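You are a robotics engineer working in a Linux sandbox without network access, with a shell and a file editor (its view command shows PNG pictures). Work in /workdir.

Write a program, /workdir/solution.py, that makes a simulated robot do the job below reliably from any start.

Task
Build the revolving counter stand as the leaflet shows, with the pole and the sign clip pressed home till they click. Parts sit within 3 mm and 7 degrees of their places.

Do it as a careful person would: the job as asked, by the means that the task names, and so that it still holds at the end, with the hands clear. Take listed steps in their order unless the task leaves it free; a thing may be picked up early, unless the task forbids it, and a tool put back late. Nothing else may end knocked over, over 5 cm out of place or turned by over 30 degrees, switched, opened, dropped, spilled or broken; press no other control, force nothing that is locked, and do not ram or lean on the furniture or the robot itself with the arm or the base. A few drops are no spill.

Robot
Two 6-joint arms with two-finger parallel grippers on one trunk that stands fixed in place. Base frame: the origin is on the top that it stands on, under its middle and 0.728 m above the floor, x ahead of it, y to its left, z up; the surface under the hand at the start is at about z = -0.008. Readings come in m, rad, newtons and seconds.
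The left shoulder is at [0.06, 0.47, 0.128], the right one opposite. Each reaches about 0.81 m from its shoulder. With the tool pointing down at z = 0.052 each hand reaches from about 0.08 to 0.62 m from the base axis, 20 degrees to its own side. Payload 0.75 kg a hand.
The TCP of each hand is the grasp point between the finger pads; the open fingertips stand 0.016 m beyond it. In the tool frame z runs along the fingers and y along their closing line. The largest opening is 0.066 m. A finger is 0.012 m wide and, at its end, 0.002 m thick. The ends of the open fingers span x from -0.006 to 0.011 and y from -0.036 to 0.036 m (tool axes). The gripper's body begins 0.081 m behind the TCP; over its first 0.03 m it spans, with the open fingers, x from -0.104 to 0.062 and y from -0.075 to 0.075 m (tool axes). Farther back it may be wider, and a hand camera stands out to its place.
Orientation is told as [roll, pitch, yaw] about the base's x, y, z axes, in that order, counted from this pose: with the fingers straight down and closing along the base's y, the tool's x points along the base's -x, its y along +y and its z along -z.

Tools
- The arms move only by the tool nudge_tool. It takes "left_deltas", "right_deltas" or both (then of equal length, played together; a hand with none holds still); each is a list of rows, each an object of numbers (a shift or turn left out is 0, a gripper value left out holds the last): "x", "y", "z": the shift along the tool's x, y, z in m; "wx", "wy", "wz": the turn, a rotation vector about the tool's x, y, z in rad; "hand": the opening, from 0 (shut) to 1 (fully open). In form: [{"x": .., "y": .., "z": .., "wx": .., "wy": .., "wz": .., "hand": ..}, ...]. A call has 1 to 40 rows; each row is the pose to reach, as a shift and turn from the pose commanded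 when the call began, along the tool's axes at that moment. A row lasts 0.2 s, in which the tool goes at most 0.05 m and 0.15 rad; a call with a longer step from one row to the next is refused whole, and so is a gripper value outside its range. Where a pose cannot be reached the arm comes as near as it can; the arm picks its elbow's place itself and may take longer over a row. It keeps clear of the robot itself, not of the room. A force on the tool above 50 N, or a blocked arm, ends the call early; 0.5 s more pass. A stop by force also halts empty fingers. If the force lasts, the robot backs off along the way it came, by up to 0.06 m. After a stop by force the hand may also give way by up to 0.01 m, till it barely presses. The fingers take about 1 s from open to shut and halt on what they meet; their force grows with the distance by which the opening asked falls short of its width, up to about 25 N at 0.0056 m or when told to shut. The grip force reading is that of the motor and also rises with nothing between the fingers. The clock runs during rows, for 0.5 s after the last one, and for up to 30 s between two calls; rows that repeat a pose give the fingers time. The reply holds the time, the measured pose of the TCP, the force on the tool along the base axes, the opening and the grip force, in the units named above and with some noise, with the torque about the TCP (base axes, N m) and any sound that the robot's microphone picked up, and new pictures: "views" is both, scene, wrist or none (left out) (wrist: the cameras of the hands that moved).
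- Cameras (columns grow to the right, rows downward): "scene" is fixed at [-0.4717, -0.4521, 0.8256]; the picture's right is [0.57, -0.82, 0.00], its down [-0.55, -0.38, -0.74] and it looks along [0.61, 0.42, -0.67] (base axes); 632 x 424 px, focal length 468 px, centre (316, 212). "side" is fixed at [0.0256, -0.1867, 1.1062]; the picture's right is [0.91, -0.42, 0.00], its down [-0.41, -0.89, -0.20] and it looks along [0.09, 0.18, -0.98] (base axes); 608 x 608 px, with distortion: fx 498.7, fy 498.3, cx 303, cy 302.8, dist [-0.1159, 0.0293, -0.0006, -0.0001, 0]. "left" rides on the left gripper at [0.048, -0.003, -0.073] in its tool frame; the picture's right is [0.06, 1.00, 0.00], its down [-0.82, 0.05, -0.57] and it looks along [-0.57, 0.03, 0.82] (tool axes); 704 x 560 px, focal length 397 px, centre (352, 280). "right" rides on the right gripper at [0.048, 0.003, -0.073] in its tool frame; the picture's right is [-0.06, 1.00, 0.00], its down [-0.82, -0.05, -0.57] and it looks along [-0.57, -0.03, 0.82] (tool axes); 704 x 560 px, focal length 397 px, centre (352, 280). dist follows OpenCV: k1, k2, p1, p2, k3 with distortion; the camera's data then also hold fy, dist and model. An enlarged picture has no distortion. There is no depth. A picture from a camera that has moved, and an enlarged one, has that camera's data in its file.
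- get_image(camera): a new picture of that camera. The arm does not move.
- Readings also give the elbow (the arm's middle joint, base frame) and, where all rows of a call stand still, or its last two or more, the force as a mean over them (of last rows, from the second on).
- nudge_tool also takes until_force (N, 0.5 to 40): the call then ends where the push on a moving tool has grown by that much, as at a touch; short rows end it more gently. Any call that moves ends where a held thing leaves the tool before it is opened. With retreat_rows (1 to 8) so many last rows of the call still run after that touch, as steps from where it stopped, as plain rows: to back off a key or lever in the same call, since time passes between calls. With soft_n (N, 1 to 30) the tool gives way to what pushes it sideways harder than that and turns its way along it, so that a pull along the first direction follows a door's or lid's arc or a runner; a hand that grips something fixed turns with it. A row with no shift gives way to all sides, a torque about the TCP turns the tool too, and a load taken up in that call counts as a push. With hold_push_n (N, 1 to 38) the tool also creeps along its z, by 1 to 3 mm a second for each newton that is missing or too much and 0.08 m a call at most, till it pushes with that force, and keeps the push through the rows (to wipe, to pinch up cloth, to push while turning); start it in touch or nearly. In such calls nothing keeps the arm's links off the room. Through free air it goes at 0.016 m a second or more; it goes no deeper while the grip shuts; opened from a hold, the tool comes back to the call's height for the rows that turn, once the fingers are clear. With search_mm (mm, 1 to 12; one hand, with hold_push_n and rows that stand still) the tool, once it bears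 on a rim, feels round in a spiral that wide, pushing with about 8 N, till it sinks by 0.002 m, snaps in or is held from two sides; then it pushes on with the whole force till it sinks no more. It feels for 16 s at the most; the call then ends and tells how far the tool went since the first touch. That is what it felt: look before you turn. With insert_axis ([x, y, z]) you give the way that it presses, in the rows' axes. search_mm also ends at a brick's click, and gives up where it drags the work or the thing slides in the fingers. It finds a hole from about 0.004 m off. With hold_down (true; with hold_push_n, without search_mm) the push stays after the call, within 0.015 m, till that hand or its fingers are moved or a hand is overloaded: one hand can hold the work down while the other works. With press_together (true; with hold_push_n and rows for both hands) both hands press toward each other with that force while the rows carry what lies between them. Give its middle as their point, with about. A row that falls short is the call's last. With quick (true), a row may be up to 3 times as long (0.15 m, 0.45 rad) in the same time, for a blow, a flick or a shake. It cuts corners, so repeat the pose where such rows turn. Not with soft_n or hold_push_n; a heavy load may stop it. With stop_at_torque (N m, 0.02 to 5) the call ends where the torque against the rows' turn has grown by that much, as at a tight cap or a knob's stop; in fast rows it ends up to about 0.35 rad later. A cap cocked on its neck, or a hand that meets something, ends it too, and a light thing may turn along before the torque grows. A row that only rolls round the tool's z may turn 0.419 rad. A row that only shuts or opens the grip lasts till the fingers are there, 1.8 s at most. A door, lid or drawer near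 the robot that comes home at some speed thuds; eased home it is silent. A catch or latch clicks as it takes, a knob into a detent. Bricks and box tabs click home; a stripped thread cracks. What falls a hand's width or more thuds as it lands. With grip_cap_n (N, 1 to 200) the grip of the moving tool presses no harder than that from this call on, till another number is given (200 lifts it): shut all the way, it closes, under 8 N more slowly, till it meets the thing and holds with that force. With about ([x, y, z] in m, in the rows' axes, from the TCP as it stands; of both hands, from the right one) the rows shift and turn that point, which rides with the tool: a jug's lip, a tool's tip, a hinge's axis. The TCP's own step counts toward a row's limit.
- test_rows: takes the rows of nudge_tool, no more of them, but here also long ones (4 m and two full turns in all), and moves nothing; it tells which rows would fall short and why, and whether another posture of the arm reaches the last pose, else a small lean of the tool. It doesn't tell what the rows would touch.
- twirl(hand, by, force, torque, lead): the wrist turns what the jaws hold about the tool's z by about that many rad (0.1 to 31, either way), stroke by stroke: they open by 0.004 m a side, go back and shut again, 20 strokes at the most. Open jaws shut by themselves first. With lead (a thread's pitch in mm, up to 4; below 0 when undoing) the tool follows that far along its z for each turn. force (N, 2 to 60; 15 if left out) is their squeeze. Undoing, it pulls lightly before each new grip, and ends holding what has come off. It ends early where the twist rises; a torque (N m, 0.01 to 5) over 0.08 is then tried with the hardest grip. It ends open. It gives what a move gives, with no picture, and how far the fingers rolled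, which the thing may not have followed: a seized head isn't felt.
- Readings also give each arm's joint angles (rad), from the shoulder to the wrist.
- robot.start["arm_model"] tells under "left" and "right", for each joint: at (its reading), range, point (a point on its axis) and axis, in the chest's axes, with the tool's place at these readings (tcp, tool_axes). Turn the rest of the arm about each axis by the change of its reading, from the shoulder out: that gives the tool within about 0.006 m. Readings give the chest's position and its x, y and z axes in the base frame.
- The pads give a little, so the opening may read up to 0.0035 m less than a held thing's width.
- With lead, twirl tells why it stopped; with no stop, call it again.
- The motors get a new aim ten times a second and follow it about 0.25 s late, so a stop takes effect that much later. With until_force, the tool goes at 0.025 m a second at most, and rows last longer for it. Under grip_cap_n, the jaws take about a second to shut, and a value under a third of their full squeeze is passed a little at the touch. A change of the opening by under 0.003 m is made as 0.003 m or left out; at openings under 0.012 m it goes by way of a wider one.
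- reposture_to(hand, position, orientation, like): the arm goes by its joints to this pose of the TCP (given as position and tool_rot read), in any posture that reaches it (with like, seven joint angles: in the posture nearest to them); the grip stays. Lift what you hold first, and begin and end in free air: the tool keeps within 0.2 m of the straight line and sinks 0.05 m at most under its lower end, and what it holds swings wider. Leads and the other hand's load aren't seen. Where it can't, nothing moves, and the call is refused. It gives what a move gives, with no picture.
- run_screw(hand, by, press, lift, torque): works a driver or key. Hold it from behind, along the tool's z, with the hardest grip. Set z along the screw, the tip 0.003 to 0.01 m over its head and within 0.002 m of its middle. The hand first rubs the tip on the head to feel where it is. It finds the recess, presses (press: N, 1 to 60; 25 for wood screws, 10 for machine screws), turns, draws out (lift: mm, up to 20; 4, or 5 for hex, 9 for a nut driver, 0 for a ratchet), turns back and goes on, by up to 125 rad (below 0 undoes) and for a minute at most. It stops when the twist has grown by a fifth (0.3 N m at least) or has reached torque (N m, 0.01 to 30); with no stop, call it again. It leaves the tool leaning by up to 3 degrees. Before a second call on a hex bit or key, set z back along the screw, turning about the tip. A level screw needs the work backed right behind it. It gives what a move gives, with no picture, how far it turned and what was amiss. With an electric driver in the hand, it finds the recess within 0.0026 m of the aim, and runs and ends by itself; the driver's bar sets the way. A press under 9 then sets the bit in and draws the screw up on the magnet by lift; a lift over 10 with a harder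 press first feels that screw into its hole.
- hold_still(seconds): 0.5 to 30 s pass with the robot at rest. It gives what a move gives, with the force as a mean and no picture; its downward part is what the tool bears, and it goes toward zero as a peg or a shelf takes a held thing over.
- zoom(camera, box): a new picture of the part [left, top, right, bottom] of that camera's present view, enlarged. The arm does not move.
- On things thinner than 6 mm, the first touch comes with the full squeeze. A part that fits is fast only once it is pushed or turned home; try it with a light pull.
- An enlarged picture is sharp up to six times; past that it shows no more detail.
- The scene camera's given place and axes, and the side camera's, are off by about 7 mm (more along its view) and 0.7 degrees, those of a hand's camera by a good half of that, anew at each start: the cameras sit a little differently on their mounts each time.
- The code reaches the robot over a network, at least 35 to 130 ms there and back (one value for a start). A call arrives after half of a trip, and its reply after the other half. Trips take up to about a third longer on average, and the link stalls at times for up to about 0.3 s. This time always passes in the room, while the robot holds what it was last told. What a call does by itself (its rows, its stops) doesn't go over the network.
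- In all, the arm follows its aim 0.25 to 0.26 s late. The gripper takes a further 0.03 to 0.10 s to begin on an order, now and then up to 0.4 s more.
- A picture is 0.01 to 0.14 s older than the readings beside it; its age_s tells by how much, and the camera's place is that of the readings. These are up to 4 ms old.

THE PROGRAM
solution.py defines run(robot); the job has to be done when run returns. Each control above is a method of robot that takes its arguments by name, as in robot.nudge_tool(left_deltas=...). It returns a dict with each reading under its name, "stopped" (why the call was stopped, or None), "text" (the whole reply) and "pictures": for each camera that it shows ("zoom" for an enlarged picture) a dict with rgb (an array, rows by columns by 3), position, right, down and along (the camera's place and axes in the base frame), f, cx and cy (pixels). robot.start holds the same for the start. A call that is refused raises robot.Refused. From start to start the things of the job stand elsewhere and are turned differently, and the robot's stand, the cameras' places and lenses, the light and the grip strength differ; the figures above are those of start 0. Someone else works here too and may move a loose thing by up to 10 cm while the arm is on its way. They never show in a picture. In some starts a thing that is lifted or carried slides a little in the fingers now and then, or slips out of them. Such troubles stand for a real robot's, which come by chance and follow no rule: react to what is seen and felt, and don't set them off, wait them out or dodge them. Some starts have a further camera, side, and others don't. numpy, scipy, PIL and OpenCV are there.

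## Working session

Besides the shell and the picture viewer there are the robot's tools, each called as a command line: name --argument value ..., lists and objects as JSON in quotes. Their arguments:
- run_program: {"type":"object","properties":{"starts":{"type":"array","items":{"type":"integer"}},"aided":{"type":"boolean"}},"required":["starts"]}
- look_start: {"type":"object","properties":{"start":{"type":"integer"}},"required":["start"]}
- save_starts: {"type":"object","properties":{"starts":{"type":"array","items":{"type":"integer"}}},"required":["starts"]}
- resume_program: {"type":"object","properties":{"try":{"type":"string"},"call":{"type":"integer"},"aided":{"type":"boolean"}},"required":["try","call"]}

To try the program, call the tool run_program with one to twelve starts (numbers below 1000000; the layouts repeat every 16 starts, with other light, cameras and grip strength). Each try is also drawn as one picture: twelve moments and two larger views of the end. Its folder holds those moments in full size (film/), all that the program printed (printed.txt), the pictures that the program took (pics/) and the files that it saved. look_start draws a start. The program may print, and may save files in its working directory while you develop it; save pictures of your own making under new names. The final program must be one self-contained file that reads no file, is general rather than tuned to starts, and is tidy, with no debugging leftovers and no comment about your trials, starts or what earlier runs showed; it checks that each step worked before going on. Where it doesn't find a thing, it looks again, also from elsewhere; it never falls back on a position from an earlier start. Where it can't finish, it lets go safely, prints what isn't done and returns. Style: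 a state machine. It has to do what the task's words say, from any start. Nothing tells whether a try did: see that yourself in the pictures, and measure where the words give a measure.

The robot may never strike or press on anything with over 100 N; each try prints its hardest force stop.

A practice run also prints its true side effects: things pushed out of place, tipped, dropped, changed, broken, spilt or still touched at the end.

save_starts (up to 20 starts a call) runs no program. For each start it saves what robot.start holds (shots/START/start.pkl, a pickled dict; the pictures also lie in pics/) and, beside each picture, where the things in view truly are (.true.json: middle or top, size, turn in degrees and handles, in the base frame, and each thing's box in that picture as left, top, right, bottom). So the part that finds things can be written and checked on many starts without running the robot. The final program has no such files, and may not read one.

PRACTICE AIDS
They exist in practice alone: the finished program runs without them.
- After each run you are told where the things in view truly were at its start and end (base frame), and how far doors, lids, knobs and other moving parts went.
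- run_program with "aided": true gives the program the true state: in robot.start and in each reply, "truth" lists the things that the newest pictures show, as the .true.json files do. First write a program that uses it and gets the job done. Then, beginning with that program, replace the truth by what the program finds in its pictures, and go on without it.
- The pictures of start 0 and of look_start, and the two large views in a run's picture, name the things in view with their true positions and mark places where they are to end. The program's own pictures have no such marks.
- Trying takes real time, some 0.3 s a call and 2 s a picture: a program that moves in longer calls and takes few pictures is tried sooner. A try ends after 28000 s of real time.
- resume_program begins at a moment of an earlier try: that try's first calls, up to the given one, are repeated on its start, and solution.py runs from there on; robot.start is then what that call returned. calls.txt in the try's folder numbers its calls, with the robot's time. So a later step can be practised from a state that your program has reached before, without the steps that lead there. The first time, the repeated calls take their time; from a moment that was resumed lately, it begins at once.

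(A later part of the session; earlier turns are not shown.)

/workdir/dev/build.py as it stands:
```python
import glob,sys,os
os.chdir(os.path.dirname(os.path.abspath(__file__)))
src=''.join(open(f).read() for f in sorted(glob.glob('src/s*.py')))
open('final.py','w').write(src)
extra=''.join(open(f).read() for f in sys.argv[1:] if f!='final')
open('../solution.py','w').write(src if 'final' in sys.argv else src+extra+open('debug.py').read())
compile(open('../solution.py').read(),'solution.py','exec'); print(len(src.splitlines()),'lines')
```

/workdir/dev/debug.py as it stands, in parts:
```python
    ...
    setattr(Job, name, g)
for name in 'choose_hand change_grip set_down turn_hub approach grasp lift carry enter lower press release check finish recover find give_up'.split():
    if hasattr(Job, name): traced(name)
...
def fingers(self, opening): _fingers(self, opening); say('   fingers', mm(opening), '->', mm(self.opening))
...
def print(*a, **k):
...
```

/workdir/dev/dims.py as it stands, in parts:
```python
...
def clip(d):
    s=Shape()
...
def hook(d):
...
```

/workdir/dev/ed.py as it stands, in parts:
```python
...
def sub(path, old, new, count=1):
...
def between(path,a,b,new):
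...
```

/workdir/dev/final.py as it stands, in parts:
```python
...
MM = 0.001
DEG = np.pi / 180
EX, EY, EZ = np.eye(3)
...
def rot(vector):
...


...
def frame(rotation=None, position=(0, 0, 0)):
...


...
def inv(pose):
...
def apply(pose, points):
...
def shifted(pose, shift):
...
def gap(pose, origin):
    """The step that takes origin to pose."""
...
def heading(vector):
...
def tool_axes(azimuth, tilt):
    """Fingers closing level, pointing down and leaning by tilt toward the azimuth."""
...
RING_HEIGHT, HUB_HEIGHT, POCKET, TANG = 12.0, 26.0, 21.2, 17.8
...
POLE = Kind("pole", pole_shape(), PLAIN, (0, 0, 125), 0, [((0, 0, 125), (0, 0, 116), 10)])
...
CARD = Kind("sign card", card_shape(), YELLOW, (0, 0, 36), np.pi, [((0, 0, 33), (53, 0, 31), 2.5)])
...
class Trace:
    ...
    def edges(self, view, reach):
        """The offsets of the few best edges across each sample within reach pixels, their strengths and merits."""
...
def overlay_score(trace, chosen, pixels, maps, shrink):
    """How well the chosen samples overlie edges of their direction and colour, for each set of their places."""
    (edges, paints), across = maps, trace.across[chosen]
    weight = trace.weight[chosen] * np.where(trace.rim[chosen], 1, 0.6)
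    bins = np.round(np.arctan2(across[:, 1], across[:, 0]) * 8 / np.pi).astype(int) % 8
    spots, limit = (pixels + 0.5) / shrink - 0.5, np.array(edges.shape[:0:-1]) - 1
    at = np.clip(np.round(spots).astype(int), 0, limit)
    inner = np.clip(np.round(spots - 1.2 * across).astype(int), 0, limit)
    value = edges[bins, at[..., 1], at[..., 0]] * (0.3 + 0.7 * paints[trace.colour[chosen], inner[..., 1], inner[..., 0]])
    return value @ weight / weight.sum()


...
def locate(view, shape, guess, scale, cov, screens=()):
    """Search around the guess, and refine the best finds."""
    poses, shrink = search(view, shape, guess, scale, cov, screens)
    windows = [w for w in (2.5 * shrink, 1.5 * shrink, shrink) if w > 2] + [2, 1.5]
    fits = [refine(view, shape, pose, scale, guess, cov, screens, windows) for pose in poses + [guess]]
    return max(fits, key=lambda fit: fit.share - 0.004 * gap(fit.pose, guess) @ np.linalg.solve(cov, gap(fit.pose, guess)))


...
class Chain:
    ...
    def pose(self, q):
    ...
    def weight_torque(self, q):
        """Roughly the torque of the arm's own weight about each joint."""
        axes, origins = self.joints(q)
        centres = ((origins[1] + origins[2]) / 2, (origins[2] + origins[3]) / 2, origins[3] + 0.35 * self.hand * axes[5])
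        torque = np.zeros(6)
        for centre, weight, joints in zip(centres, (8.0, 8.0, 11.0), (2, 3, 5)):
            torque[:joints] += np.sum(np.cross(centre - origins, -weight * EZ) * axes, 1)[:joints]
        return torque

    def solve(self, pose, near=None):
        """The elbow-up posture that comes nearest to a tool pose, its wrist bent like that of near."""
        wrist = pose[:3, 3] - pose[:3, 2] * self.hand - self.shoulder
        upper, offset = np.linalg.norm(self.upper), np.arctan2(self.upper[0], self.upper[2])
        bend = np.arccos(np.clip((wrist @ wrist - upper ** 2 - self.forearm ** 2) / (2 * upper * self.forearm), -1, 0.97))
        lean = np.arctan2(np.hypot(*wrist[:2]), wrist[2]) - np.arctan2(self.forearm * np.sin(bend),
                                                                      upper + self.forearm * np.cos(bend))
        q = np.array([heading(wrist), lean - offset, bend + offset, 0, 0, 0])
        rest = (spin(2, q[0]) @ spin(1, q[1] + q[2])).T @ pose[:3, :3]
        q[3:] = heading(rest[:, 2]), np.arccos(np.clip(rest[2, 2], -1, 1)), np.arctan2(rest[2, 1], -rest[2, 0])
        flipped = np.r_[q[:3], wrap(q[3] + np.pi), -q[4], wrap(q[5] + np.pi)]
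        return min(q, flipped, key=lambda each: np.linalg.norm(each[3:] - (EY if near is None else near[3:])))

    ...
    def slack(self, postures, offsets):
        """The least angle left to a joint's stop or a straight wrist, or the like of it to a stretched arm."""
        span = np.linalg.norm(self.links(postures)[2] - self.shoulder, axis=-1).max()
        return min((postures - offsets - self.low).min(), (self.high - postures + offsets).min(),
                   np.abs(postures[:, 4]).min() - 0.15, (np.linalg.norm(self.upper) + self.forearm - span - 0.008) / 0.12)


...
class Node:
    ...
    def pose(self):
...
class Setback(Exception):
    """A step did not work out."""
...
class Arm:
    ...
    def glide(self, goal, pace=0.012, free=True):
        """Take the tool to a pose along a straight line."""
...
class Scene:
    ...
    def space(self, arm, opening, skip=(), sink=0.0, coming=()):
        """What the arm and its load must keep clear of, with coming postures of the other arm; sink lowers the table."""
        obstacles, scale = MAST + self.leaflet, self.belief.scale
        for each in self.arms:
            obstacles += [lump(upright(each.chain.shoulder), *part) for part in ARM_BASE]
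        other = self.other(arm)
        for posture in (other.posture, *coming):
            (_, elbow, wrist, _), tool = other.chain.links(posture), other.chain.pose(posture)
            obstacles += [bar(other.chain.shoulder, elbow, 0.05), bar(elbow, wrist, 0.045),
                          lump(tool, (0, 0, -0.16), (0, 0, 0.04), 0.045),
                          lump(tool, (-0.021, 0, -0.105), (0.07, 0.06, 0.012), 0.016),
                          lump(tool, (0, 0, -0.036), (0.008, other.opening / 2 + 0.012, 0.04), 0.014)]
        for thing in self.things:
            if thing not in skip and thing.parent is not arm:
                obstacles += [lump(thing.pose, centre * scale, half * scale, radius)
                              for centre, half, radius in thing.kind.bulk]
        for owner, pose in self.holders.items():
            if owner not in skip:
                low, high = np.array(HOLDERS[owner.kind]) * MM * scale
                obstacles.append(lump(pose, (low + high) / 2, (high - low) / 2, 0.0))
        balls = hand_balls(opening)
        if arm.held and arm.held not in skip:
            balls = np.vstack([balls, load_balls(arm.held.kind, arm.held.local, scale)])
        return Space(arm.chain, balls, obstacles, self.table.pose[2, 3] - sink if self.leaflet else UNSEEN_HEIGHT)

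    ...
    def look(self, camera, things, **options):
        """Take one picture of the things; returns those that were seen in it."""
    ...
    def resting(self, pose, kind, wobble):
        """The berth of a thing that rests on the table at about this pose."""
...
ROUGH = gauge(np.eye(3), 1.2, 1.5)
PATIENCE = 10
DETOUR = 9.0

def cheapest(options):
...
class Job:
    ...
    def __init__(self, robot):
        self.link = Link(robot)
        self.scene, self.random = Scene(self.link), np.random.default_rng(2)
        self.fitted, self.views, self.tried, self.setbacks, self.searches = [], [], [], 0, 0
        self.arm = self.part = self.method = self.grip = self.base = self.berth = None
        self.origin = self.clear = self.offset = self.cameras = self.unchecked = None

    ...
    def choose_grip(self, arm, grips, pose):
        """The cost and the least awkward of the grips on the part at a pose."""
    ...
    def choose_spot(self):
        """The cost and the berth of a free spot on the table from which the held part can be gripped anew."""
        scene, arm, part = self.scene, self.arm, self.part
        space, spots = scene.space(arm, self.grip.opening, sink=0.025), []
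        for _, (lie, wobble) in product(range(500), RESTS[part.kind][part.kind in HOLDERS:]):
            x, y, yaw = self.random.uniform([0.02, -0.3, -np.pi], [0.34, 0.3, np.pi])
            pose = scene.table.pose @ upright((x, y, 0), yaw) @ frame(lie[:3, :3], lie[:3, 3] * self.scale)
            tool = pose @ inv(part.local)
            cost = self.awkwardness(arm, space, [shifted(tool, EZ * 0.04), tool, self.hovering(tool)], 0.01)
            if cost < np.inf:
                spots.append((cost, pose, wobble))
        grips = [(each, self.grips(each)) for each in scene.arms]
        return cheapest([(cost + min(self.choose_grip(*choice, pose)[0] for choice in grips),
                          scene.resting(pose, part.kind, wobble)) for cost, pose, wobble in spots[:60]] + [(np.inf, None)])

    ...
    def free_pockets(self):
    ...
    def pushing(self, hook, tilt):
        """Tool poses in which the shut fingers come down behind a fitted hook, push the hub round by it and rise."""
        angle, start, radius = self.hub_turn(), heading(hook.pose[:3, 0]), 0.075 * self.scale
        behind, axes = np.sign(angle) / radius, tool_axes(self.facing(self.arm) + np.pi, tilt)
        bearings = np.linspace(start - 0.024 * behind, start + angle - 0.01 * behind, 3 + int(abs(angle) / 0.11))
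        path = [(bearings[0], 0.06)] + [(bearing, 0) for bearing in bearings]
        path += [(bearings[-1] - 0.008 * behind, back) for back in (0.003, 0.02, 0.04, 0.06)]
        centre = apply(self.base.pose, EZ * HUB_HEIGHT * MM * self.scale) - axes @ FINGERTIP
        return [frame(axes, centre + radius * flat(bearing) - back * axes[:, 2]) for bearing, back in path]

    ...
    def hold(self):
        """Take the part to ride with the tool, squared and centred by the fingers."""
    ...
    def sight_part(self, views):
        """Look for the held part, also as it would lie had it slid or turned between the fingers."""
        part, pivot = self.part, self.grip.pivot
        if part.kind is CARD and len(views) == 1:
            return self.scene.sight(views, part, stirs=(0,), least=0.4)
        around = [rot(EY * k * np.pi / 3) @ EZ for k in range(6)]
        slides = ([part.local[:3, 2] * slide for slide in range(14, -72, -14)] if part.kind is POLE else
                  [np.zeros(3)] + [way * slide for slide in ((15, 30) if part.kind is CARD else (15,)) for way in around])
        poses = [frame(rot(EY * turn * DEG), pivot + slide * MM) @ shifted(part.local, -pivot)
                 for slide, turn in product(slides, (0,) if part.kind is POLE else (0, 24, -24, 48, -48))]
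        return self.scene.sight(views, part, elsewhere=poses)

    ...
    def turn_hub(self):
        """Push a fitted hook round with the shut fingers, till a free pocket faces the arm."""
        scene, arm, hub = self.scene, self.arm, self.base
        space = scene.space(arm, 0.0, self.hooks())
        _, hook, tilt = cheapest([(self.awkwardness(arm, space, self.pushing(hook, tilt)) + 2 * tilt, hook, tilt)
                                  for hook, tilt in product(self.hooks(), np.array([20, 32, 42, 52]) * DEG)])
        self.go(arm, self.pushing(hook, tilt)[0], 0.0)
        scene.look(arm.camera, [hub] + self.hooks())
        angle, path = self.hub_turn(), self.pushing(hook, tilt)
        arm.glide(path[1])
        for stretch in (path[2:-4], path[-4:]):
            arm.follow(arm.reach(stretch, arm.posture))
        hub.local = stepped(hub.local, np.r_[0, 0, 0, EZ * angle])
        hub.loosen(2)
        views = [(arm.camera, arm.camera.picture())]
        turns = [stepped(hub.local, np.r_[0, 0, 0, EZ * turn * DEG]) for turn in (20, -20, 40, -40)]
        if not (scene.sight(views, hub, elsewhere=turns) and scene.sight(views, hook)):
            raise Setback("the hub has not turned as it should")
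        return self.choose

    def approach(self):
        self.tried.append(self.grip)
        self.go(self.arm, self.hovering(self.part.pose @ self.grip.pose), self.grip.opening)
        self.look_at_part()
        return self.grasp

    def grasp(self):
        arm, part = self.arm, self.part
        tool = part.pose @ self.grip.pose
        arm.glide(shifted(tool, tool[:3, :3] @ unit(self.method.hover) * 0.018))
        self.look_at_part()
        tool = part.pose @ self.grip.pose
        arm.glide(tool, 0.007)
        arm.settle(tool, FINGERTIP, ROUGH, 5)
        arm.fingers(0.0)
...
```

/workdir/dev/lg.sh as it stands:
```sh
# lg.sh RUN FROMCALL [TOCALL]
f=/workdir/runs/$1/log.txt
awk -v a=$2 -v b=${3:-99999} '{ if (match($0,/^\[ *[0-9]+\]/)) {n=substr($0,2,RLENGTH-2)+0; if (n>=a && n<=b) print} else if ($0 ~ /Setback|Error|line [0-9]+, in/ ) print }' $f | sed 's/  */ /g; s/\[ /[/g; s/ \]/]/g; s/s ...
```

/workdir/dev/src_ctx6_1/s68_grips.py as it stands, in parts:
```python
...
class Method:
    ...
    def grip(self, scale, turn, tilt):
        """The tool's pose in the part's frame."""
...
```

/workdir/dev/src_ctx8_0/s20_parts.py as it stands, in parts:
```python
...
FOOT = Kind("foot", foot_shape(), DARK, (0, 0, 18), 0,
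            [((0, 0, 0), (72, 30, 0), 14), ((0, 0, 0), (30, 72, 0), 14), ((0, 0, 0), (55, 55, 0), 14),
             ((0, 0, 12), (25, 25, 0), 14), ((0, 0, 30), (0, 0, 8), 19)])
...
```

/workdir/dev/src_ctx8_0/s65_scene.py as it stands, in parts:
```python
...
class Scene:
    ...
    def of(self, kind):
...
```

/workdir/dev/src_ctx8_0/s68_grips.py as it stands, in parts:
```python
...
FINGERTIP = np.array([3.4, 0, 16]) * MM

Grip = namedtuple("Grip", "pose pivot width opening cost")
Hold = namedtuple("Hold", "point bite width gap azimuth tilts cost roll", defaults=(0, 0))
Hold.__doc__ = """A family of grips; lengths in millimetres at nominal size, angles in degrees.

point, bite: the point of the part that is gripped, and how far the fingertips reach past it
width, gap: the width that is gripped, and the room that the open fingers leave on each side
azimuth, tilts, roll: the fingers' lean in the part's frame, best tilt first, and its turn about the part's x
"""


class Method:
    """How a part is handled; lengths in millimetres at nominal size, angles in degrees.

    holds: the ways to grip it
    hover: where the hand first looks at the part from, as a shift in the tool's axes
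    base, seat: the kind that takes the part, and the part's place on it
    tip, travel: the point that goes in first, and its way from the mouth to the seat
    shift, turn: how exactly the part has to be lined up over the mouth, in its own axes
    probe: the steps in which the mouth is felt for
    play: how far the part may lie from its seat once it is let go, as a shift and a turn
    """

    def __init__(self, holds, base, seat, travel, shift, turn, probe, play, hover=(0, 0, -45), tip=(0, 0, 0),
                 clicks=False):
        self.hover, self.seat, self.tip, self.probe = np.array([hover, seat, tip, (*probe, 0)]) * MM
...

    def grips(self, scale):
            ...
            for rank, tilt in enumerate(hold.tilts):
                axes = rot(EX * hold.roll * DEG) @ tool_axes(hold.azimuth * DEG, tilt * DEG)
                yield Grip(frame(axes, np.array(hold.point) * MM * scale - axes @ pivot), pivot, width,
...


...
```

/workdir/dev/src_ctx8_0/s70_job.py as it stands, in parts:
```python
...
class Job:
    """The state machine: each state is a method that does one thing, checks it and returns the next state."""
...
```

View /workdir/runs/026_start73/film.png

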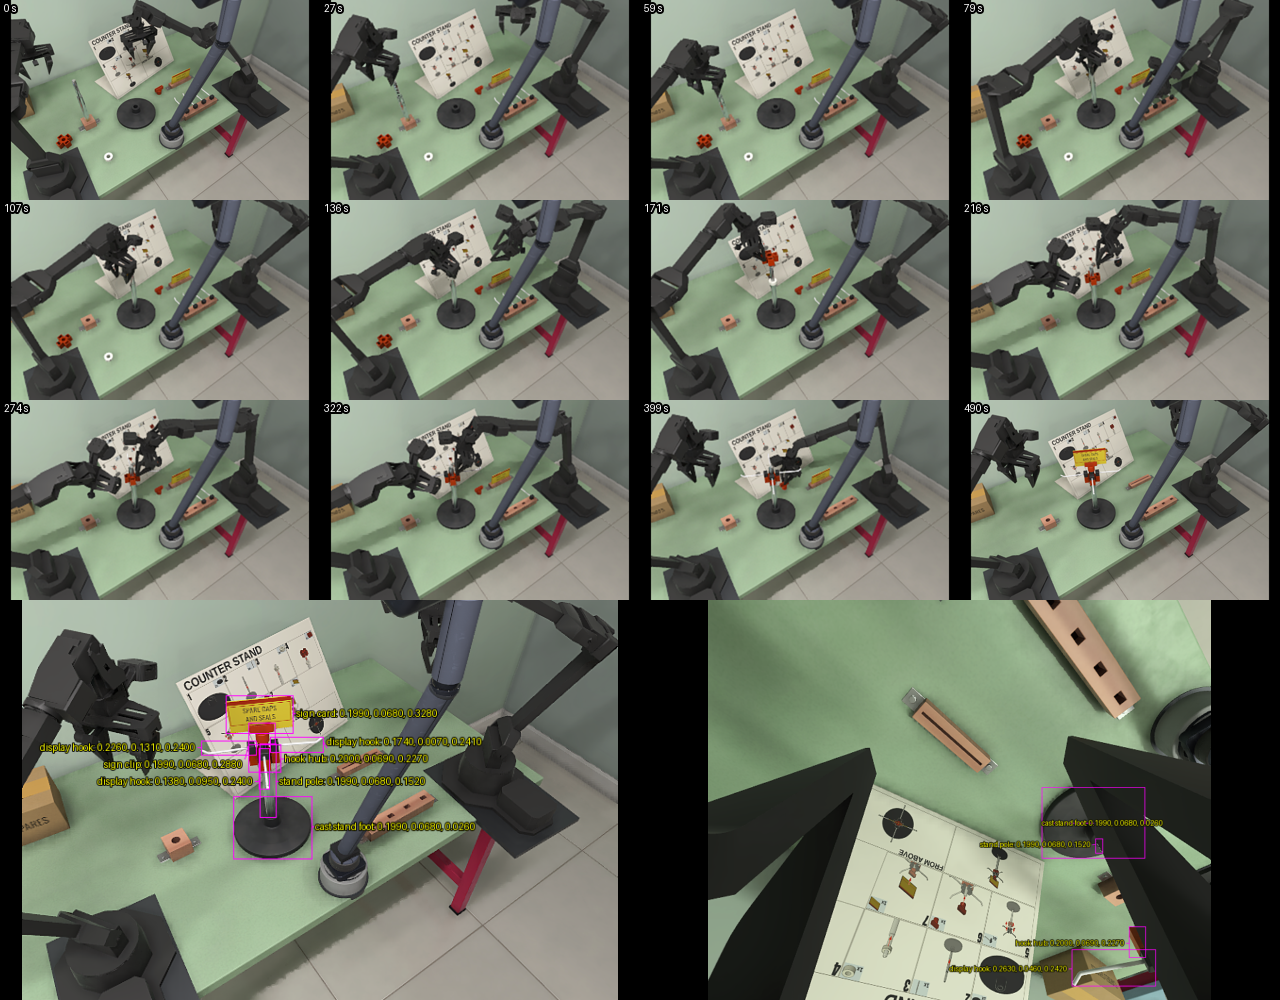

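```bash
cd /workdir/dev && cat > hk.py <<'E'
import pickle,sys,glob,numpy as np
def rel(tr):
    hub=[e for e in tr if e['name']=='hook hub']
    if not hub or hub[0]['centre'][2]<0.15: return None
    h=hub[0]; out=[]
    for e in tr:
        if e['name']=='display hook' and abs(e['centre'][2]-h['centre'][2]-0.013)<0.006:
            d=np.subtract(e['centre'],h['centre']); r=np.hypot(*d[:2])
            if r>0.08: continue
            a=(np.degrees(np.arctan2(d[1],d[0]))-h['yaw']); k=int(round(a/90))%4; a=(a+45)%90-45
            out.append((k,round(float(np.radians(a)*r*1e3),1),round(d[2]*1e3),int((e['yaw']-h['yaw']+45)%90-45),e.get('tilt')))
    return h['yaw'],sorted(out)
if sys.argv[1]=='t':
    s,log,_=pickle.load(open('../runs/%s/rec.pkl'%sys.argv[2],'rb')); last=None
    for i,(n,kw,r) in enumerate(log):
        if r.get('truth'):
            x=rel(r['truth'])
            if x and x[1] and [o[3:] for o in x[1]]!=last: print(i+1,round(r['time']),x); last=[o[3:] for o in x[1]]
else:
    for f in sorted(glob.glob('../runs/%s*/rec.pkl'%sys.argv[1])):
        try: s,log,_=pickle.load(open(f,'rb'))
        except Exception: continue
        st={}
        for n,kw,r in log:
            x=rel(r.get('truth') or [])
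            if x:
                for o in x[1]: st[o[0]]=o[1:]
        print(f.split('/')[2],list(st.values()))
E
python3 hk.py t 026_start69; python3 hk.py t 026_start73; python3 hk.py '02[456]'
```

```text
174 239 (-15.0, [(3, 0.3, 17, 0, 1)])
175 239 (-17.0, [(3, 1.4, 14, 2, 0)])
177 241 (-17.0, [(3, 1.4, 14, 2, 1)])
186 255 (72.0, [(3, 3.3, 12, 5, 1)])
187 256 (74.0, [(3, 2.3, 13, 3, 1)])
209 283 (73.0, [(2, 0.4, 19, 0, 1), (3, 2.3, 13, 3, 1)])
213 286 (73.0, [(2, 0.4, 11, 0, 3), (3, 2.3, 13, 3, 1)])
221 299 (159.0, [(2, 1.4, 12, 2, 2), (3, 0.1, 11, 1, 3)])
222 300 (159.0, [(2, 2.3, 12, 2, 2), (3, 1.4, 12, 1, 2)])
243 327 (159.0, [(2, 2.3, 12, 3, 2), (3, 1.4, 12, 1, 2)])
244 328 (160.0, [(1, -0.9, 19, -2, 1), (2, 1.3, 12, 2, 2), (3, 0.4, 12, 0, 3)])
245 329 (160.0, [(1, 0.0, 15, -1, 0), (2, 1.3, 12, 2, 2), (3, 0.4, 12, 1, 2)])
248 331 (160.0, [(1, 0.4, 12, 0, 3), (2, 1.3, 12, 1, 3), (3, 0.4, 12, 1, 2)])
256 344 (-111.0, [(1, 3.3, 13, 4, 0), (2, 0.1, 12, 0, 3), (3, 0.1, 11, 0, 4)])
257 346 (-110.0, [(1, 2.2, 13, 3, 0), (2, -0.6, 12, 0, 3), (3, 0.0, 12, 0, 3)])
282 375 (-111.0, [(1, 3.3, 13, 3, 1), (2, 0.5, 11, 0, 4), (3, 0.1, 11, 0, 3)])
283 376 (-110.0, [(1, 2.2, 13, 3, 0), (2, -0.6, 11, 0, 4), (3, 0.0, 12, 0, 3)])
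284 377 (-110.0, [(0, 0.0, 17, -1, 0), (1, 2.6, 13, 3, 0), (2, 0.4, 11, 0, 4), (3, 0.0, 12, 0, 3)])
288 380 (-110.0, [(0, 0.0, 13, -1, 0), (1, 2.2, 13, 3, 0), (2, 0.4, 12, 0, 3), (3, 0.4, 12, 0, 3)])
313 411 (-110.0, [(0, 0.0, 13, -1, 1), (1, 2.2, 13, 3, 0), (2, 0.4, 12, 0, 3), (3, 0.4, 12, 0, 3)])
314 412 (-110.0, [(0, 0.0, 13, -1, 0), (1, 2.2, 13, 3, 0), (2, 0.4, 12, 0, 3), (3, 0.4, 12, 0, 3)])
350 452 (-110.0, [(0, 0.0, 13, -1, 0), (1, 2.2, 13, 3, 1), (2, 0.4, 12, 0, 3), (3, 0.0, 12, 0, 3)])
171 227 (75.0, [(2, 0.4, 15, 0, 3)])
183 242 (159.0, [(2, 3.0, 15, 3, 0)])
184 244 (159.0, [(2, 3.3, 15, 4, 0)])
206 271 (159.0, [(1, 0.2, 17, 0, 1), (2, 3.0, 15, 4, 0)])
207 271 (159.0, [(1, -0.2, 15, 0, 0), (2, 3.3, 15, 4, 0)])
210 274 (160.0, [(1, -0.1, 13, 0, 3), (2, 2.2, 15, 3, 0)])
218 287 (-111.0, [(1, 2.4, 15, 4, 0), (2, 0.2, 13, 0, 3)])
219 289 (-110.0, [(1, 3.1, 15, 3, 0), (2, -0.7, 13, 0, 3)])
244 318 (-111.0, [(1, 2.4, 15, 3, 1), (2, -0.8, 13, 0, 3)])
245 319 (-110.0, [(1, 0.9, 14, 2, 1), (2, -1.0, 13, 0, 3)])
249 322 (-110.0, [(0, -1.0, 18, 0, 1), (1, 2.2, 15, 2, 1), (2, -0.7, 13, 0, 3)])
252 324 (-110.0, [(0, 0.9, 15, 0, 0), (1, 2.2, 14, 2, 1), (2, -1.0, 13, 0, 3)])
261 339 (-22.0, [(0, 2.3, 15, 3, 0), (1, -0.9, 13, 0, 3), (2, -0.9, 13, 0, 3)])
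285 367 (-22.0, [(0, 2.3, 15, 3, 0), (1, -0.9, 13, 0, 3), (2, -0.5, 13, 0, 3), (3, -0.9, 18, -1, 1)])
288 369 (-22.0, [(0, 2.3, 15, 3, 0), (1, -0.9, 13, 0, 3), (2, -0.5, 13, 0, 3), (3, -0.9, 16, -1, 0)])
289 371 (-22.0, [(0, 2.3, 15, 3, 0), (1, -0.9, 13, 0, 3), (2, -0.5, 13, 0, 3), (3, -0.9, 14, -1, 1)])
024_start45 [(1.1, 12, 0, 3), (-0.1, 12, 0, 3), (0.2, 12, 0, 3), (0.2, 13, 0, 1)]
024_start48 [(0.4, 11, 0, 3), (0.4, 11, 0, 3), (1.3, 12, 2, 1), (0.4, 12, 0, 2)]
024_start49 [(-0.1, 12, 0, 3), (-1.0, 12, 0, 3), (1.2, 13, 2, 1), (0.2, 12, 0, 3)]
024_start50 [(-0.5, 13, 0, 3), (0.4, 13, 0, 3), (2.3, 14, 3, 0), (0.0, 14, 1, 1)]
024_start51 [(0.5, 12, 0, 3), (0.5, 12, 0, 3), (1.4, 13, 2, 2), (0.5, 12, 0, 3)]
024_start52 [(0.1, 13, 0, 3), (-0.8, 13, 0, 3), (1.4, 15, 2, 0), (-0.5, 13, 0, 3)]
024_start53 [(0.3, 12, 0, 3), (1.2, 12, 1, 2), (2.2, 13, 3, 0), (0.3, 12, 0, 3)]
024_start54 [(0.4, 13, 0, 3), (-0.5, 13, 0, 3), (-0.5, 13, 0, 2), (-0.5, 13, 0, 3)]
024_start55 [(0.6, 12, 0, 3), (-0.3, 12, 0, 3), (0.6, 12, 0, 3), (0.6, 13, 1, 2)]
024_start56 [(-0.5, 14, 0, 3), (-0.5, 14, 0, 3), (0.4, 14, 0, 3), (0.4, 14, 0, 3)]
024_start58 [(0.2, 12, 0, 3), (0.5, 12, 0, 3), (0.5, 12, 0, 3), (1.4, 12, 0, 3)]
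024_start59 [(0.2, 13, 0, 3), (0.2, 13, 0, 3), (0.2, 13, 0, 3), (0.2, 13, 1, 2)]
025_start39 [(-0.2, 12, 0, 3), (0.7, 12, 0, 3), (0.4, 12, 0, 3), (-0.6, 12, 0, 3)]
025_start41 [(0.3, 13, 0, 3), (-0.6, 13, 0, 3), (0.7, 13, 0, 3), (1.2, 13, 0, 3)]
025_start57 [(0.6, 13, 0, 3), (0.6, 13, 0, 3), (0.6, 13, 0, 3), (0.6, 13, 0, 3)]
025_start60 [(-0.7, 12, 0, 3), (-0.7, 12, 0, 3), (2.1, 13, 2, 1), (-0.1, 12, 0, 3)]
025_start61 [(0.1, 12, 0, 3), (0.1, 12, 0, 3), (-0.2, 12, 0, 3), (-0.8, 12, 0, 3)]
025_start62 [(0.5, 13, 0, 3), (0.5, 13, 1, 2), (0.5, 13, 0, 3), (0.2, 14, 1, 1)]
025_start63 [(-0.6, 13, 0, 3), (-0.6, 13, 0, 3), (3.5, 15, 4, 0), (0.9, 15, 0, 0)]
025_start64 [(0.2, 11, 0, 3), (-0.7, 11, 0, 3), (-0.7, 11, 0, 3), (0.2, 12, 1, 2)]
025_start65 [(0.2, 12, 0, 3), (0.2, 12, 0, 3), (2.1, 13, 2, 1), (-0.1, 13, 0, 1)]
025_start66 [(0.6, 13, 0, 3), (-0.3, 13, 0, 3), (0.6, 13, 0, 3), (1.2, 14, 1, 1)]
025_start67 [(1.4, 12, 0, 3), (0.5, 12, 0, 3), (0.5, 12, 0, 3), (0.5, 12, 0, 3)]
025_start68 [(0.4, 13, 0, 3), (0.1, 13, 0, 3), (-0.8, 13, 0, 3), (-0.5, 13, 0, 3)]
026_start69 [(0.4, 12, 0, 3), (0.4, 12, 0, 3), (2.2, 13, 3, 1), (0.0, 13, -1, 0)]
026_start70 [(-0.7, 13, 0, 3), (-0.4, 13, 0, 3), (0.5, 13, -1, 2), (0.2, 14, 0, 1)]
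026_start71 [(0.8, 12, 0, 3), (0.5, 12, 0, 3), (-0.5, 12, 0, 3), (-0.1, 12, 0, 3)]
026_start72 [(0.5, 13, 0, 3), (0.5, 13, 0, 3), (0.2, 13, 0, 3), (0.2, 13, 0, 3)]
026_start73 [(-0.9, 13, 0, 3), (-0.9, 13, 0, 3), (2.3, 15, 3, 0), (-0.9, 14, -1, 1)]
026_start74 [(0.4, 12, 0, 3), (-0.5, 12, 0, 3), (1.4, 13, 2, 1), (-0.5, 12, 0, 3)]
026_start75 [(0.0, 13, 0, 3), (-0.9, 13, 0, 3), (-0.5, 14, -1, 2), (0.0, 14, 0, 2)]
026_start76 [(0.0, 12, 0, 3), (0.0, 12, 0, 3), (0.4, 12, 0, 3), (1.0, 13, 1, 1)]
026_start77 [(-0.3, 12, 0, 3), (-0.9, 12, 0, 3), (0.0, 12, 0, 3), (0.0, 12, 0, 3)]
026_start78 [(1.0, 13, 0, 3), (0.3, 13, 0, 3), (0.3, 13, 0, 3), (0.3, 13, 0, 3)]
026_start79 [(0.5, 13, 0, 3), (-0.4, 13, 0, 3), (0.5, 13, 1, 2), (0.5, 13, 1, 2)]
026_start80 [(0.8, 11, 0, 3), (-1.0, 11, 0, 3), (0.3, 11, 0, 3), (2.6, 13, 3, 1)]
```

```bash
cd /workdir/dev && for s in 71 72 77; do echo $s; grep -n "== turn_hub" ../runs/026_start$s/log.txt | cut -c1-30 | tr '\n' ' '; echo; python3 hk.py t 026_start$s | head -14; done; bash lg.sh 026_start71 172 186
```

```text
71
249:[174] == turn_hub hook 305:[218] == turn_hub hook 360:[255] == turn_hub hook 
165 214 (169.0, [(1, -0.5, 16, 0, 0)])
170 217 (169.0, [(1, -0.5, 12, 0, 3)])
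178 230 (-111.0, [(1, 2.7, 14, 4, 0)])
198 255 (-110.0, [(1, 2.6, 14, 3, 0)])
206 261 (-111.0, [(1, 2.7, 13, 3, 1)])
207 262 (-111.0, [(1, 2.7, 13, 3, 2)])
208 263 (-111.0, [(1, 0.8, 12, 1, 3)])
210 264 (-110.0, [(0, -0.6, 17, 0, 1), (1, -0.2, 12, 0, 3)])
214 267 (-110.0, [(0, -0.6, 12, 0, 3), (1, -0.2, 12, 0, 3)])
222 280 (-22.0, [(0, 3.4, 13, 4, 1), (1, -0.3, 10, 0, 4)])
223 282 (-22.0, [(0, 2.4, 14, 3, 0), (1, 0.6, 12, 0, 3)])
248 310 (-23.0, [(0, 2.6, 14, 3, 1), (1, -0.2, 11, 0, 4), (3, 0.8, 16, 1, 1)])
250 311 (-23.0, [(0, 1.2, 13, 3, 1), (1, 0.3, 10, 0, 5), (3, 0.3, 15, 1, 1)])
251 312 (-23.0, [(0, 2.6, 14, 2, 1), (1, -0.2, 12, 0, 3), (3, 0.3, 13, 1, 2)])
72
249:[188] == turn_hub hook 298:[224] == turn_hub hook 349:[259] == turn_hub hook 
180 279 (-103.0, [(0, 1.2, 17, 1, 3)])
183 284 (-102.0, [(0, -0.2, 13, 0, 3)])
192 298 (-18.0, [(0, 3.6, 14, 4, 1)])
193 299 (-17.0, [(0, 2.5, 15, 2, 1)])
215 327 (-17.0, [(0, 1.5, 14, 1, 1)])
216 328 (-17.0, [(0, 1.5, 14, 1, 1), (3, -0.7, 19, 0, 1)])
220 333 (-17.0, [(0, 1.5, 14, 1, 1), (3, -0.7, 14, 0, 2)])
228 346 (69.0, [(0, 0.7, 13, 1, 3), (3, 2.6, 15, 4, 1)])
229 348 (70.0, [(0, -0.1, 13, 0, 3), (3, 2.8, 15, 3, 1)])
248 373 (70.0, [(0, -0.1, 14, 0, 3), (3, 1.8, 15, 2, 0)])
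249 374 (70.0, [(0, -0.1, 14, 0, 3), (3, 1.8, 14, 2, 2)])
251 375 (70.0, [(0, -0.1, 14, 0, 3), (2, -0.7, 19, 1, 0), (3, 1.8, 14, 2, 2)])
254 380 (70.0, [(0, 0.9, 13, 0, 3), (2, 0.5, 16, 1, 0), (3, 0.9, 13, 0, 3)])
255 381 (70.0, [(0, 0.9, 13, 0, 3), (2, 0.5, 15, 1, 1), (3, 0.9, 13, 0, 3)])
77
240:[168] == turn_hub hook 293:[205] == turn_hub hook 349:[242] == turn_hub hook 
160 209 (165.0, [(1, 0.0, 18, 0, 1)])
164 213 (165.0, [(1, 0.3, 11, 0, 4)])
172 226 (-110.0, [(1, 1.3, 10, 2, 4)])
173 227 (-109.0, [(1, 0.9, 13, 2, 1)])
195 252 (-109.0, [(1, -0.1, 12, 1, 2)])
196 253 (-109.0, [(1, 1.2, 12, 2, 2)])
197 254 (-110.0, [(0, 0.0, 17, 0, 0), (1, 1.0, 11, 0, 4)])
198 255 (-109.0, [(0, -1.0, 14, 0, 0), (1, -0.1, 12, 0, 3)])
201 257 (-109.0, [(0, -1.0, 12, 0, 3), (1, -1.0, 12, 0, 3)])
209 270 (-21.0, [(0, 3.3, 12, 4, 2), (1, -0.8, 9, 0, 5)])
210 272 (-21.0, [(0, 2.3, 13, 3, 2), (1, 0.1, 11, 0, 4)])
233 298 (-21.0, [(0, 2.0, 12, 2, 2), (1, 0.1, 11, 0, 5)])
234 299 (-21.0, [(0, 2.0, 11, 2, 3), (1, 0.1, 10, 0, 5), (3, 1.0, 16, 1, 1)])
235 299 (-21.0, [(0, 1.0, 12, 2, 2), (1, -0.3, 11, 0, 4), (3, -0.3, 16, 1, 1)])
[173] v055 r hub 0.91 n 169 sur 0.9 moved [0.1 0.1 0.5] [0. 0.1 0.] off [-0.8 5.2 -0.5]
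[173] v056 l hub 0.89 n 221 sur 0.8 moved [0. -0.1 -0.1] [0. 0. 0.] off [-1. 5. -0.4]
[173] v055 r pole 0.90 n 75 sur 0.2 moved [-0. 0. -0.] [-0. 0. 0.] off [-1.1 4.8 -0.4]
[173] v056 l pole 0.79 n 82 sur 0.2 moved [-0. 0. -0.1] [0. 0. -0.] off [-1.1 4.9 -0.4]
[173] v055 r hook 0.89 n 64 sur 0.8 moved [0.2 0.2 0.2] [0.3 -0.1 0.] off [-0.3 5.2 1.2]
[173] v056 l hook 0.87 n 107 sur 2.7 moved [-0.2 -0.4 -0.2] [-1.5 2.4 1.5] off [-0.4 5. -0.4]
[173] == choose_hand hook
[174] == turn_hub hook
[176] v057 r hub 0.92 n 73 sur 1.1 moved [-0.8 0.3 -0.1] [-0. -0.1 -0.] off [-1.3 5. -0.4]
[176] v057 r hook 0.89 n 70 sur 1.6 moved [-0.2 0.3 0.3] [-0.1 0.2 0.1] off [-0.8 5.2 -0.2]
[177] glide miss [1.5 1.2 -0.] [0.2 -0. 0.1] F [0.2 2.7 7.]
[180] v058 r hub 0.91 n 209 sur 2.0 moved [-0.8 -1. 0.2] [3.6 -0.1 6.2] off [-1.2 5. -0.4]
[180] v058 r hook 0.92 n 118 sur 2.4 moved [-0. 0.4 0.7] [-2. 0.3 -5.2] off [-0.9 8. -2.2]
[180] TRIAL hook 1 of 2 [0.91 0.92] max 0.92
[180] == choose_hand hook
[180] == approach hook
[182] v059 r hook 0.95 n 73 sur 2.4 moved [-0.8 -1.4 -2.7] [-0. 0. -0.1] off [0.6 5.2 -0.2]
[182] == grasp hook
[183] glide miss [-0.7 0.4 -0.7] [-0.1 0.2 -0.2] F [2.6 3.4 7.8]
[184] v060 r hook 0.97 n 73 sur 1.5 moved [0.2 -0.2 -1.2] [0.1 0.1 0.] off [1.2 5.3 0.5]
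[185] glide miss [-0.3 -0.1 -0.7] [0.2 0. 0.] F [3.2 2. 6.6]
[185] settle 0 from [-0.3 -0.1 -0.7] to [-0.3 -0.1 -0.7] [0.2 0. 0.]
[186] fingers 0.0 -> 16.2
[186] == lift hookTraceback (most recent call last):
  File "/workdir/dev/hk.py", line 18, in <module>
    if x and x[1] and [o[3:] for o in x[1]]!=last: print(i+1,round(r['time']),x); last=[o[3:] for o in x[1]]
                                                                   ~^^^^^^^^
KeyError: 'time'
```

```bash
cd /workdir/dev && cat > e_tmp.py <<'E'
from ed import *
sub(70, '''            raise Setback("the hub has not turned as it should")
        return self.choose
''', '''            raise Setback("the hub has not turned as it should")
        self.pushed = hook
        return self.straighten_hook if len(self.free_pockets()) == 1 else self.choose

    def straighten_hook(self):
        """Press lightly on the pushed hook's rod, so that it does not stay wedged askew in its pocket."""
        arm, start = self.arm, self.arm.pose
        spot = apply(self.pushed.pose, EX * (PUSH_RADIUS - POCKET) * MM * self.scale)
        spot[2] = apply(self.base.pose, EZ * (HUB_HEIGHT + 8) * MM * self.scale)[2]
        tool = shifted(start, spot - apply(start, FINGERTIP))
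        arm.glide(shifted(tool, EZ * 0.012))
        arm.glide(tool, 0.003, free=False)
        arm.glide(shifted(tool, EZ * 0.045))
        if not self.scene.look(arm.camera, [self.base, self.pushed]):
            raise Setback("the hub is not where it was")
        return self.choose
''')
sub(70, "heading(hook.pose[:3, 0]), 0.075 * self.scale", "heading(hook.pose[:3, 0]), PUSH_RADIUS * MM * self.scale")
sub(70, "PATIENCE = 10\n", "PUSH_RADIUS = 75.0\nPATIENCE = 10\n")
sub(70, "self.cameras = self.unchecked = None", "self.cameras = self.unchecked = self.pushed = None")
# long lines
sub(30, '''    value = edges[bins, at[..., 1], at[..., 0]] * (0.3 + 0.7 * paints[trace.colour[chosen], inner[..., 1], inner[..., 0]])
    return value @ weight / weight.sum()''', '''    paint = paints[trace.colour[chosen], inner[..., 1], inner[..., 0]]
    return (edges[bins, at[..., 1], at[..., 0]] * (0.3 + 0.7 * paint)) @ weight / weight.sum()''')
sub(30, '''    return max(fits, key=lambda fit: fit.share - 0.004 * gap(fit.pose, guess) @ np.linalg.solve(cov, gap(fit.pose, guess)))''',
'''    info = np.linalg.inv(cov)
    return max(fits, key=lambda fit: fit.share - 0.004 * gap(fit.pose, guess) @ info @ gap(fit.pose, guess))''')
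sub(40, '''        centres = ((origins[1] + origins[2]) / 2, (origins[2] + origins[3]) / 2, origins[3] + 0.35 * self.hand * axes[5])
''', '''        shoulder, elbow, wrist = origins[1:4]
        centres = ((shoulder + elbow) / 2, (elbow + wrist) / 2, wrist + 0.35 * self.hand * axes[5])
''')
sub(40, '''        bend = np.arccos(np.clip((wrist @ wrist - upper ** 2 - self.forearm ** 2) / (2 * upper * self.forearm), -1, 0.97))
''', '''        cosine = (wrist @ wrist - upper ** 2 - self.forearm ** 2) / (2 * upper * self.forearm)
        bend = np.arccos(np.clip(cosine, -1, 0.97))
''')
sub(40, '''        return min((postures - offsets - self.low).min(), (self.high - postures + offsets).min(),
                   np.abs(postures[:, 4]).min() - 0.15, (np.linalg.norm(self.upper) + self.forearm - span - 0.008) / 0.12)''',
'''        spare = np.linalg.norm(self.upper) + self.forearm - span
        return min((postures - offsets - self.low).min(), (self.high - postures + offsets).min(),
                   np.abs(postures[:, 4]).min() - 0.15, (spare - 0.008) / 0.12)''')
sub(65, '''"""What the arm and its load must keep clear of, with coming postures of the other arm; sink lowers the table."""''',
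'''"""What the arm and its load must avoid, with coming postures of the other arm; sink lowers the table."""''')
sub(70, '''        return cheapest([(cost + min(self.choose_grip(*choice, pose)[0] for choice in grips),
                          scene.resting(pose, part.kind, wobble)) for cost, pose, wobble in spots[:60]] + [(np.inf, None)])''',
'''        options = [(cost + min(self.choose_grip(*choice, pose)[0] for choice in grips),
                    scene.resting(pose, part.kind, wobble)) for cost, pose, wobble in spots[:60]]
        return cheapest(options + [(np.inf, None)])''')
sub(70, '''        around = [rot(EY * k * np.pi / 3) @ EZ for k in range(6)]
        slides = ([part.local[:3, 2] * slide for slide in range(14, -72, -14)] if part.kind is POLE else
                  [np.zeros(3)] + [way * slide for slide in ((15, 30) if part.kind is CARD else (15,)) for way in around])
        poses = [frame(rot(EY * turn * DEG), pivot + slide * MM) @ shifted(part.local, -pivot)
                 for slide, turn in product(slides, (0,) if part.kind is POLE else (0, 24, -24, 48, -48))]
''', '''        if part.kind is POLE:
            slides, turns = [part.local[:3, 2] * slide for slide in range(14, -72, -14)], (0,)
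        else:
            ways = [rot(EY * k * np.pi / 3) @ EZ for k in range(6)]
            lengths, turns = (15, 30) if part.kind is CARD else (15,), (0, 24, -24, 48, -48)
            slides = [np.zeros(3)] + [way * length for length in lengths for way in ways]
        poses = [frame(rot(EY * turn * DEG), pivot + slide * MM) @ shifted(part.local, -pivot)
                 for slide, turn in product(slides, turns)]
''')
between(68, 'Grip = namedtuple', 'class Method', '''Grip = namedtuple("Grip", "pose pivot width opening cost")


class Hold(namedtuple("Hold", "point bite width gap azimuth tilts cost", defaults=(0,))):
    """A family of grips; lengths in millimetres at nominal size, angles in degrees.

    point, bite: the point of the part that is gripped, and how far the fingertips reach past it
    width, gap: the width that is gripped, and the room that the open fingers leave on each side
    azimuth, tilts: the fingers' lean in the part's frame, best tilt first
    """


''')
sub(68, "rot(EX * hold.roll * DEG) @ tool_axes(", "tool_axes(")
E
python3 e_tmp.py; sed -n 1,25p src/s68_grips.py; python3 build.py; awk 'length>120 {print FILENAME": "FNR": "length}' src/*.py; python3 -m pyflakes final.py 2>&1 | head
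```

```text
# ---------------------------------------------------------------- how each part is held and where it goes

FINGERTIP = np.array([3.4, 0, 16]) * MM

Grip = namedtuple("Grip", "pose pivot width opening cost")


class Hold(namedtuple("Hold", "point bite width gap azimuth tilts cost", defaults=(0,))):
    """A family of grips; lengths in millimetres at nominal size, angles in degrees.

    point, bite: the point of the part that is gripped, and how far the fingertips reach past it
    width, gap: the width that is gripped, and the room that the open fingers leave on each side
    azimuth, tilts: the fingers' lean in the part's frame, best tilt first
    """


class Method:
    """How a part is handled; lengths in millimetres at nominal size, angles in degrees.

    holds: the ways to grip it
    hover: where the hand first looks at the part from, as a shift in the tool's axes
    base, seat: the kind that takes the part, and the part's place on it
    tip, travel: the point that goes in first, and its way from the mouth to the seat
2099 lines
python3.13: No module named pyflakes
```

```bash
cd /workdir/dev && sed -i "s/turn_hub approach grasp/turn_hub straighten_hook approach grasp/" debug.py && cat > fault_tail.py <<'E'


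# ================================================================ FAULT INJECTION (practice only)
import os
FAULTS = {
    81: [('lift', 'bearing ring', 0.03), ('lift', 'hub', 0.03), ('lift', 'hook', 0.012), ('lift', 'sign clip', 0.015), ('lift', 'sign card', 0.01)],
    82: [('foot', 'pole', (0.05, -0.04))],
    83: [('lift', 'hook', 0.045)],
    84: [('lift', 'sign clip', 0.05), ('lift', 'sign card', 0.04)],
    85: [('lift', 'bearing ring', 0.15), ('lift', 'hub', 0.12)],
    86: [('lift', 'pole', 0.06)],
}.get(int(os.getcwd().split('start')[-1]), [])
_lift0, _approach0 = Job.lift, Job.approach
def _lift(self):
    f = next((f for f in FAULTS if f[0] == 'lift' and f[1] == self.part.kind.name), None)
    if f:
        FAULTS.remove(f); print('FAULT', f); a = self.arm
        a.glide(shifted(a.pose, EZ * f[2]), 0.008); a.fingers(self.grip.width + 0.006); a.fingers(0.0)
    return _lift0(self)
def _approach(self):
    f = next((f for f in FAULTS if f[0] == 'foot' and f[1] == self.part.kind.name), None)
    if f:
        FAULTS.remove(f); print('FAULT', f); t = self.scene.of(FOOT)[0]; t.local = shifted(t.local, np.r_[f[2], 0])
    return _approach0(self)
Job.lift, Job.approach = _lift, _approach
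E
python3 build.py fault_tail.py
```

```text
2099 lines
```

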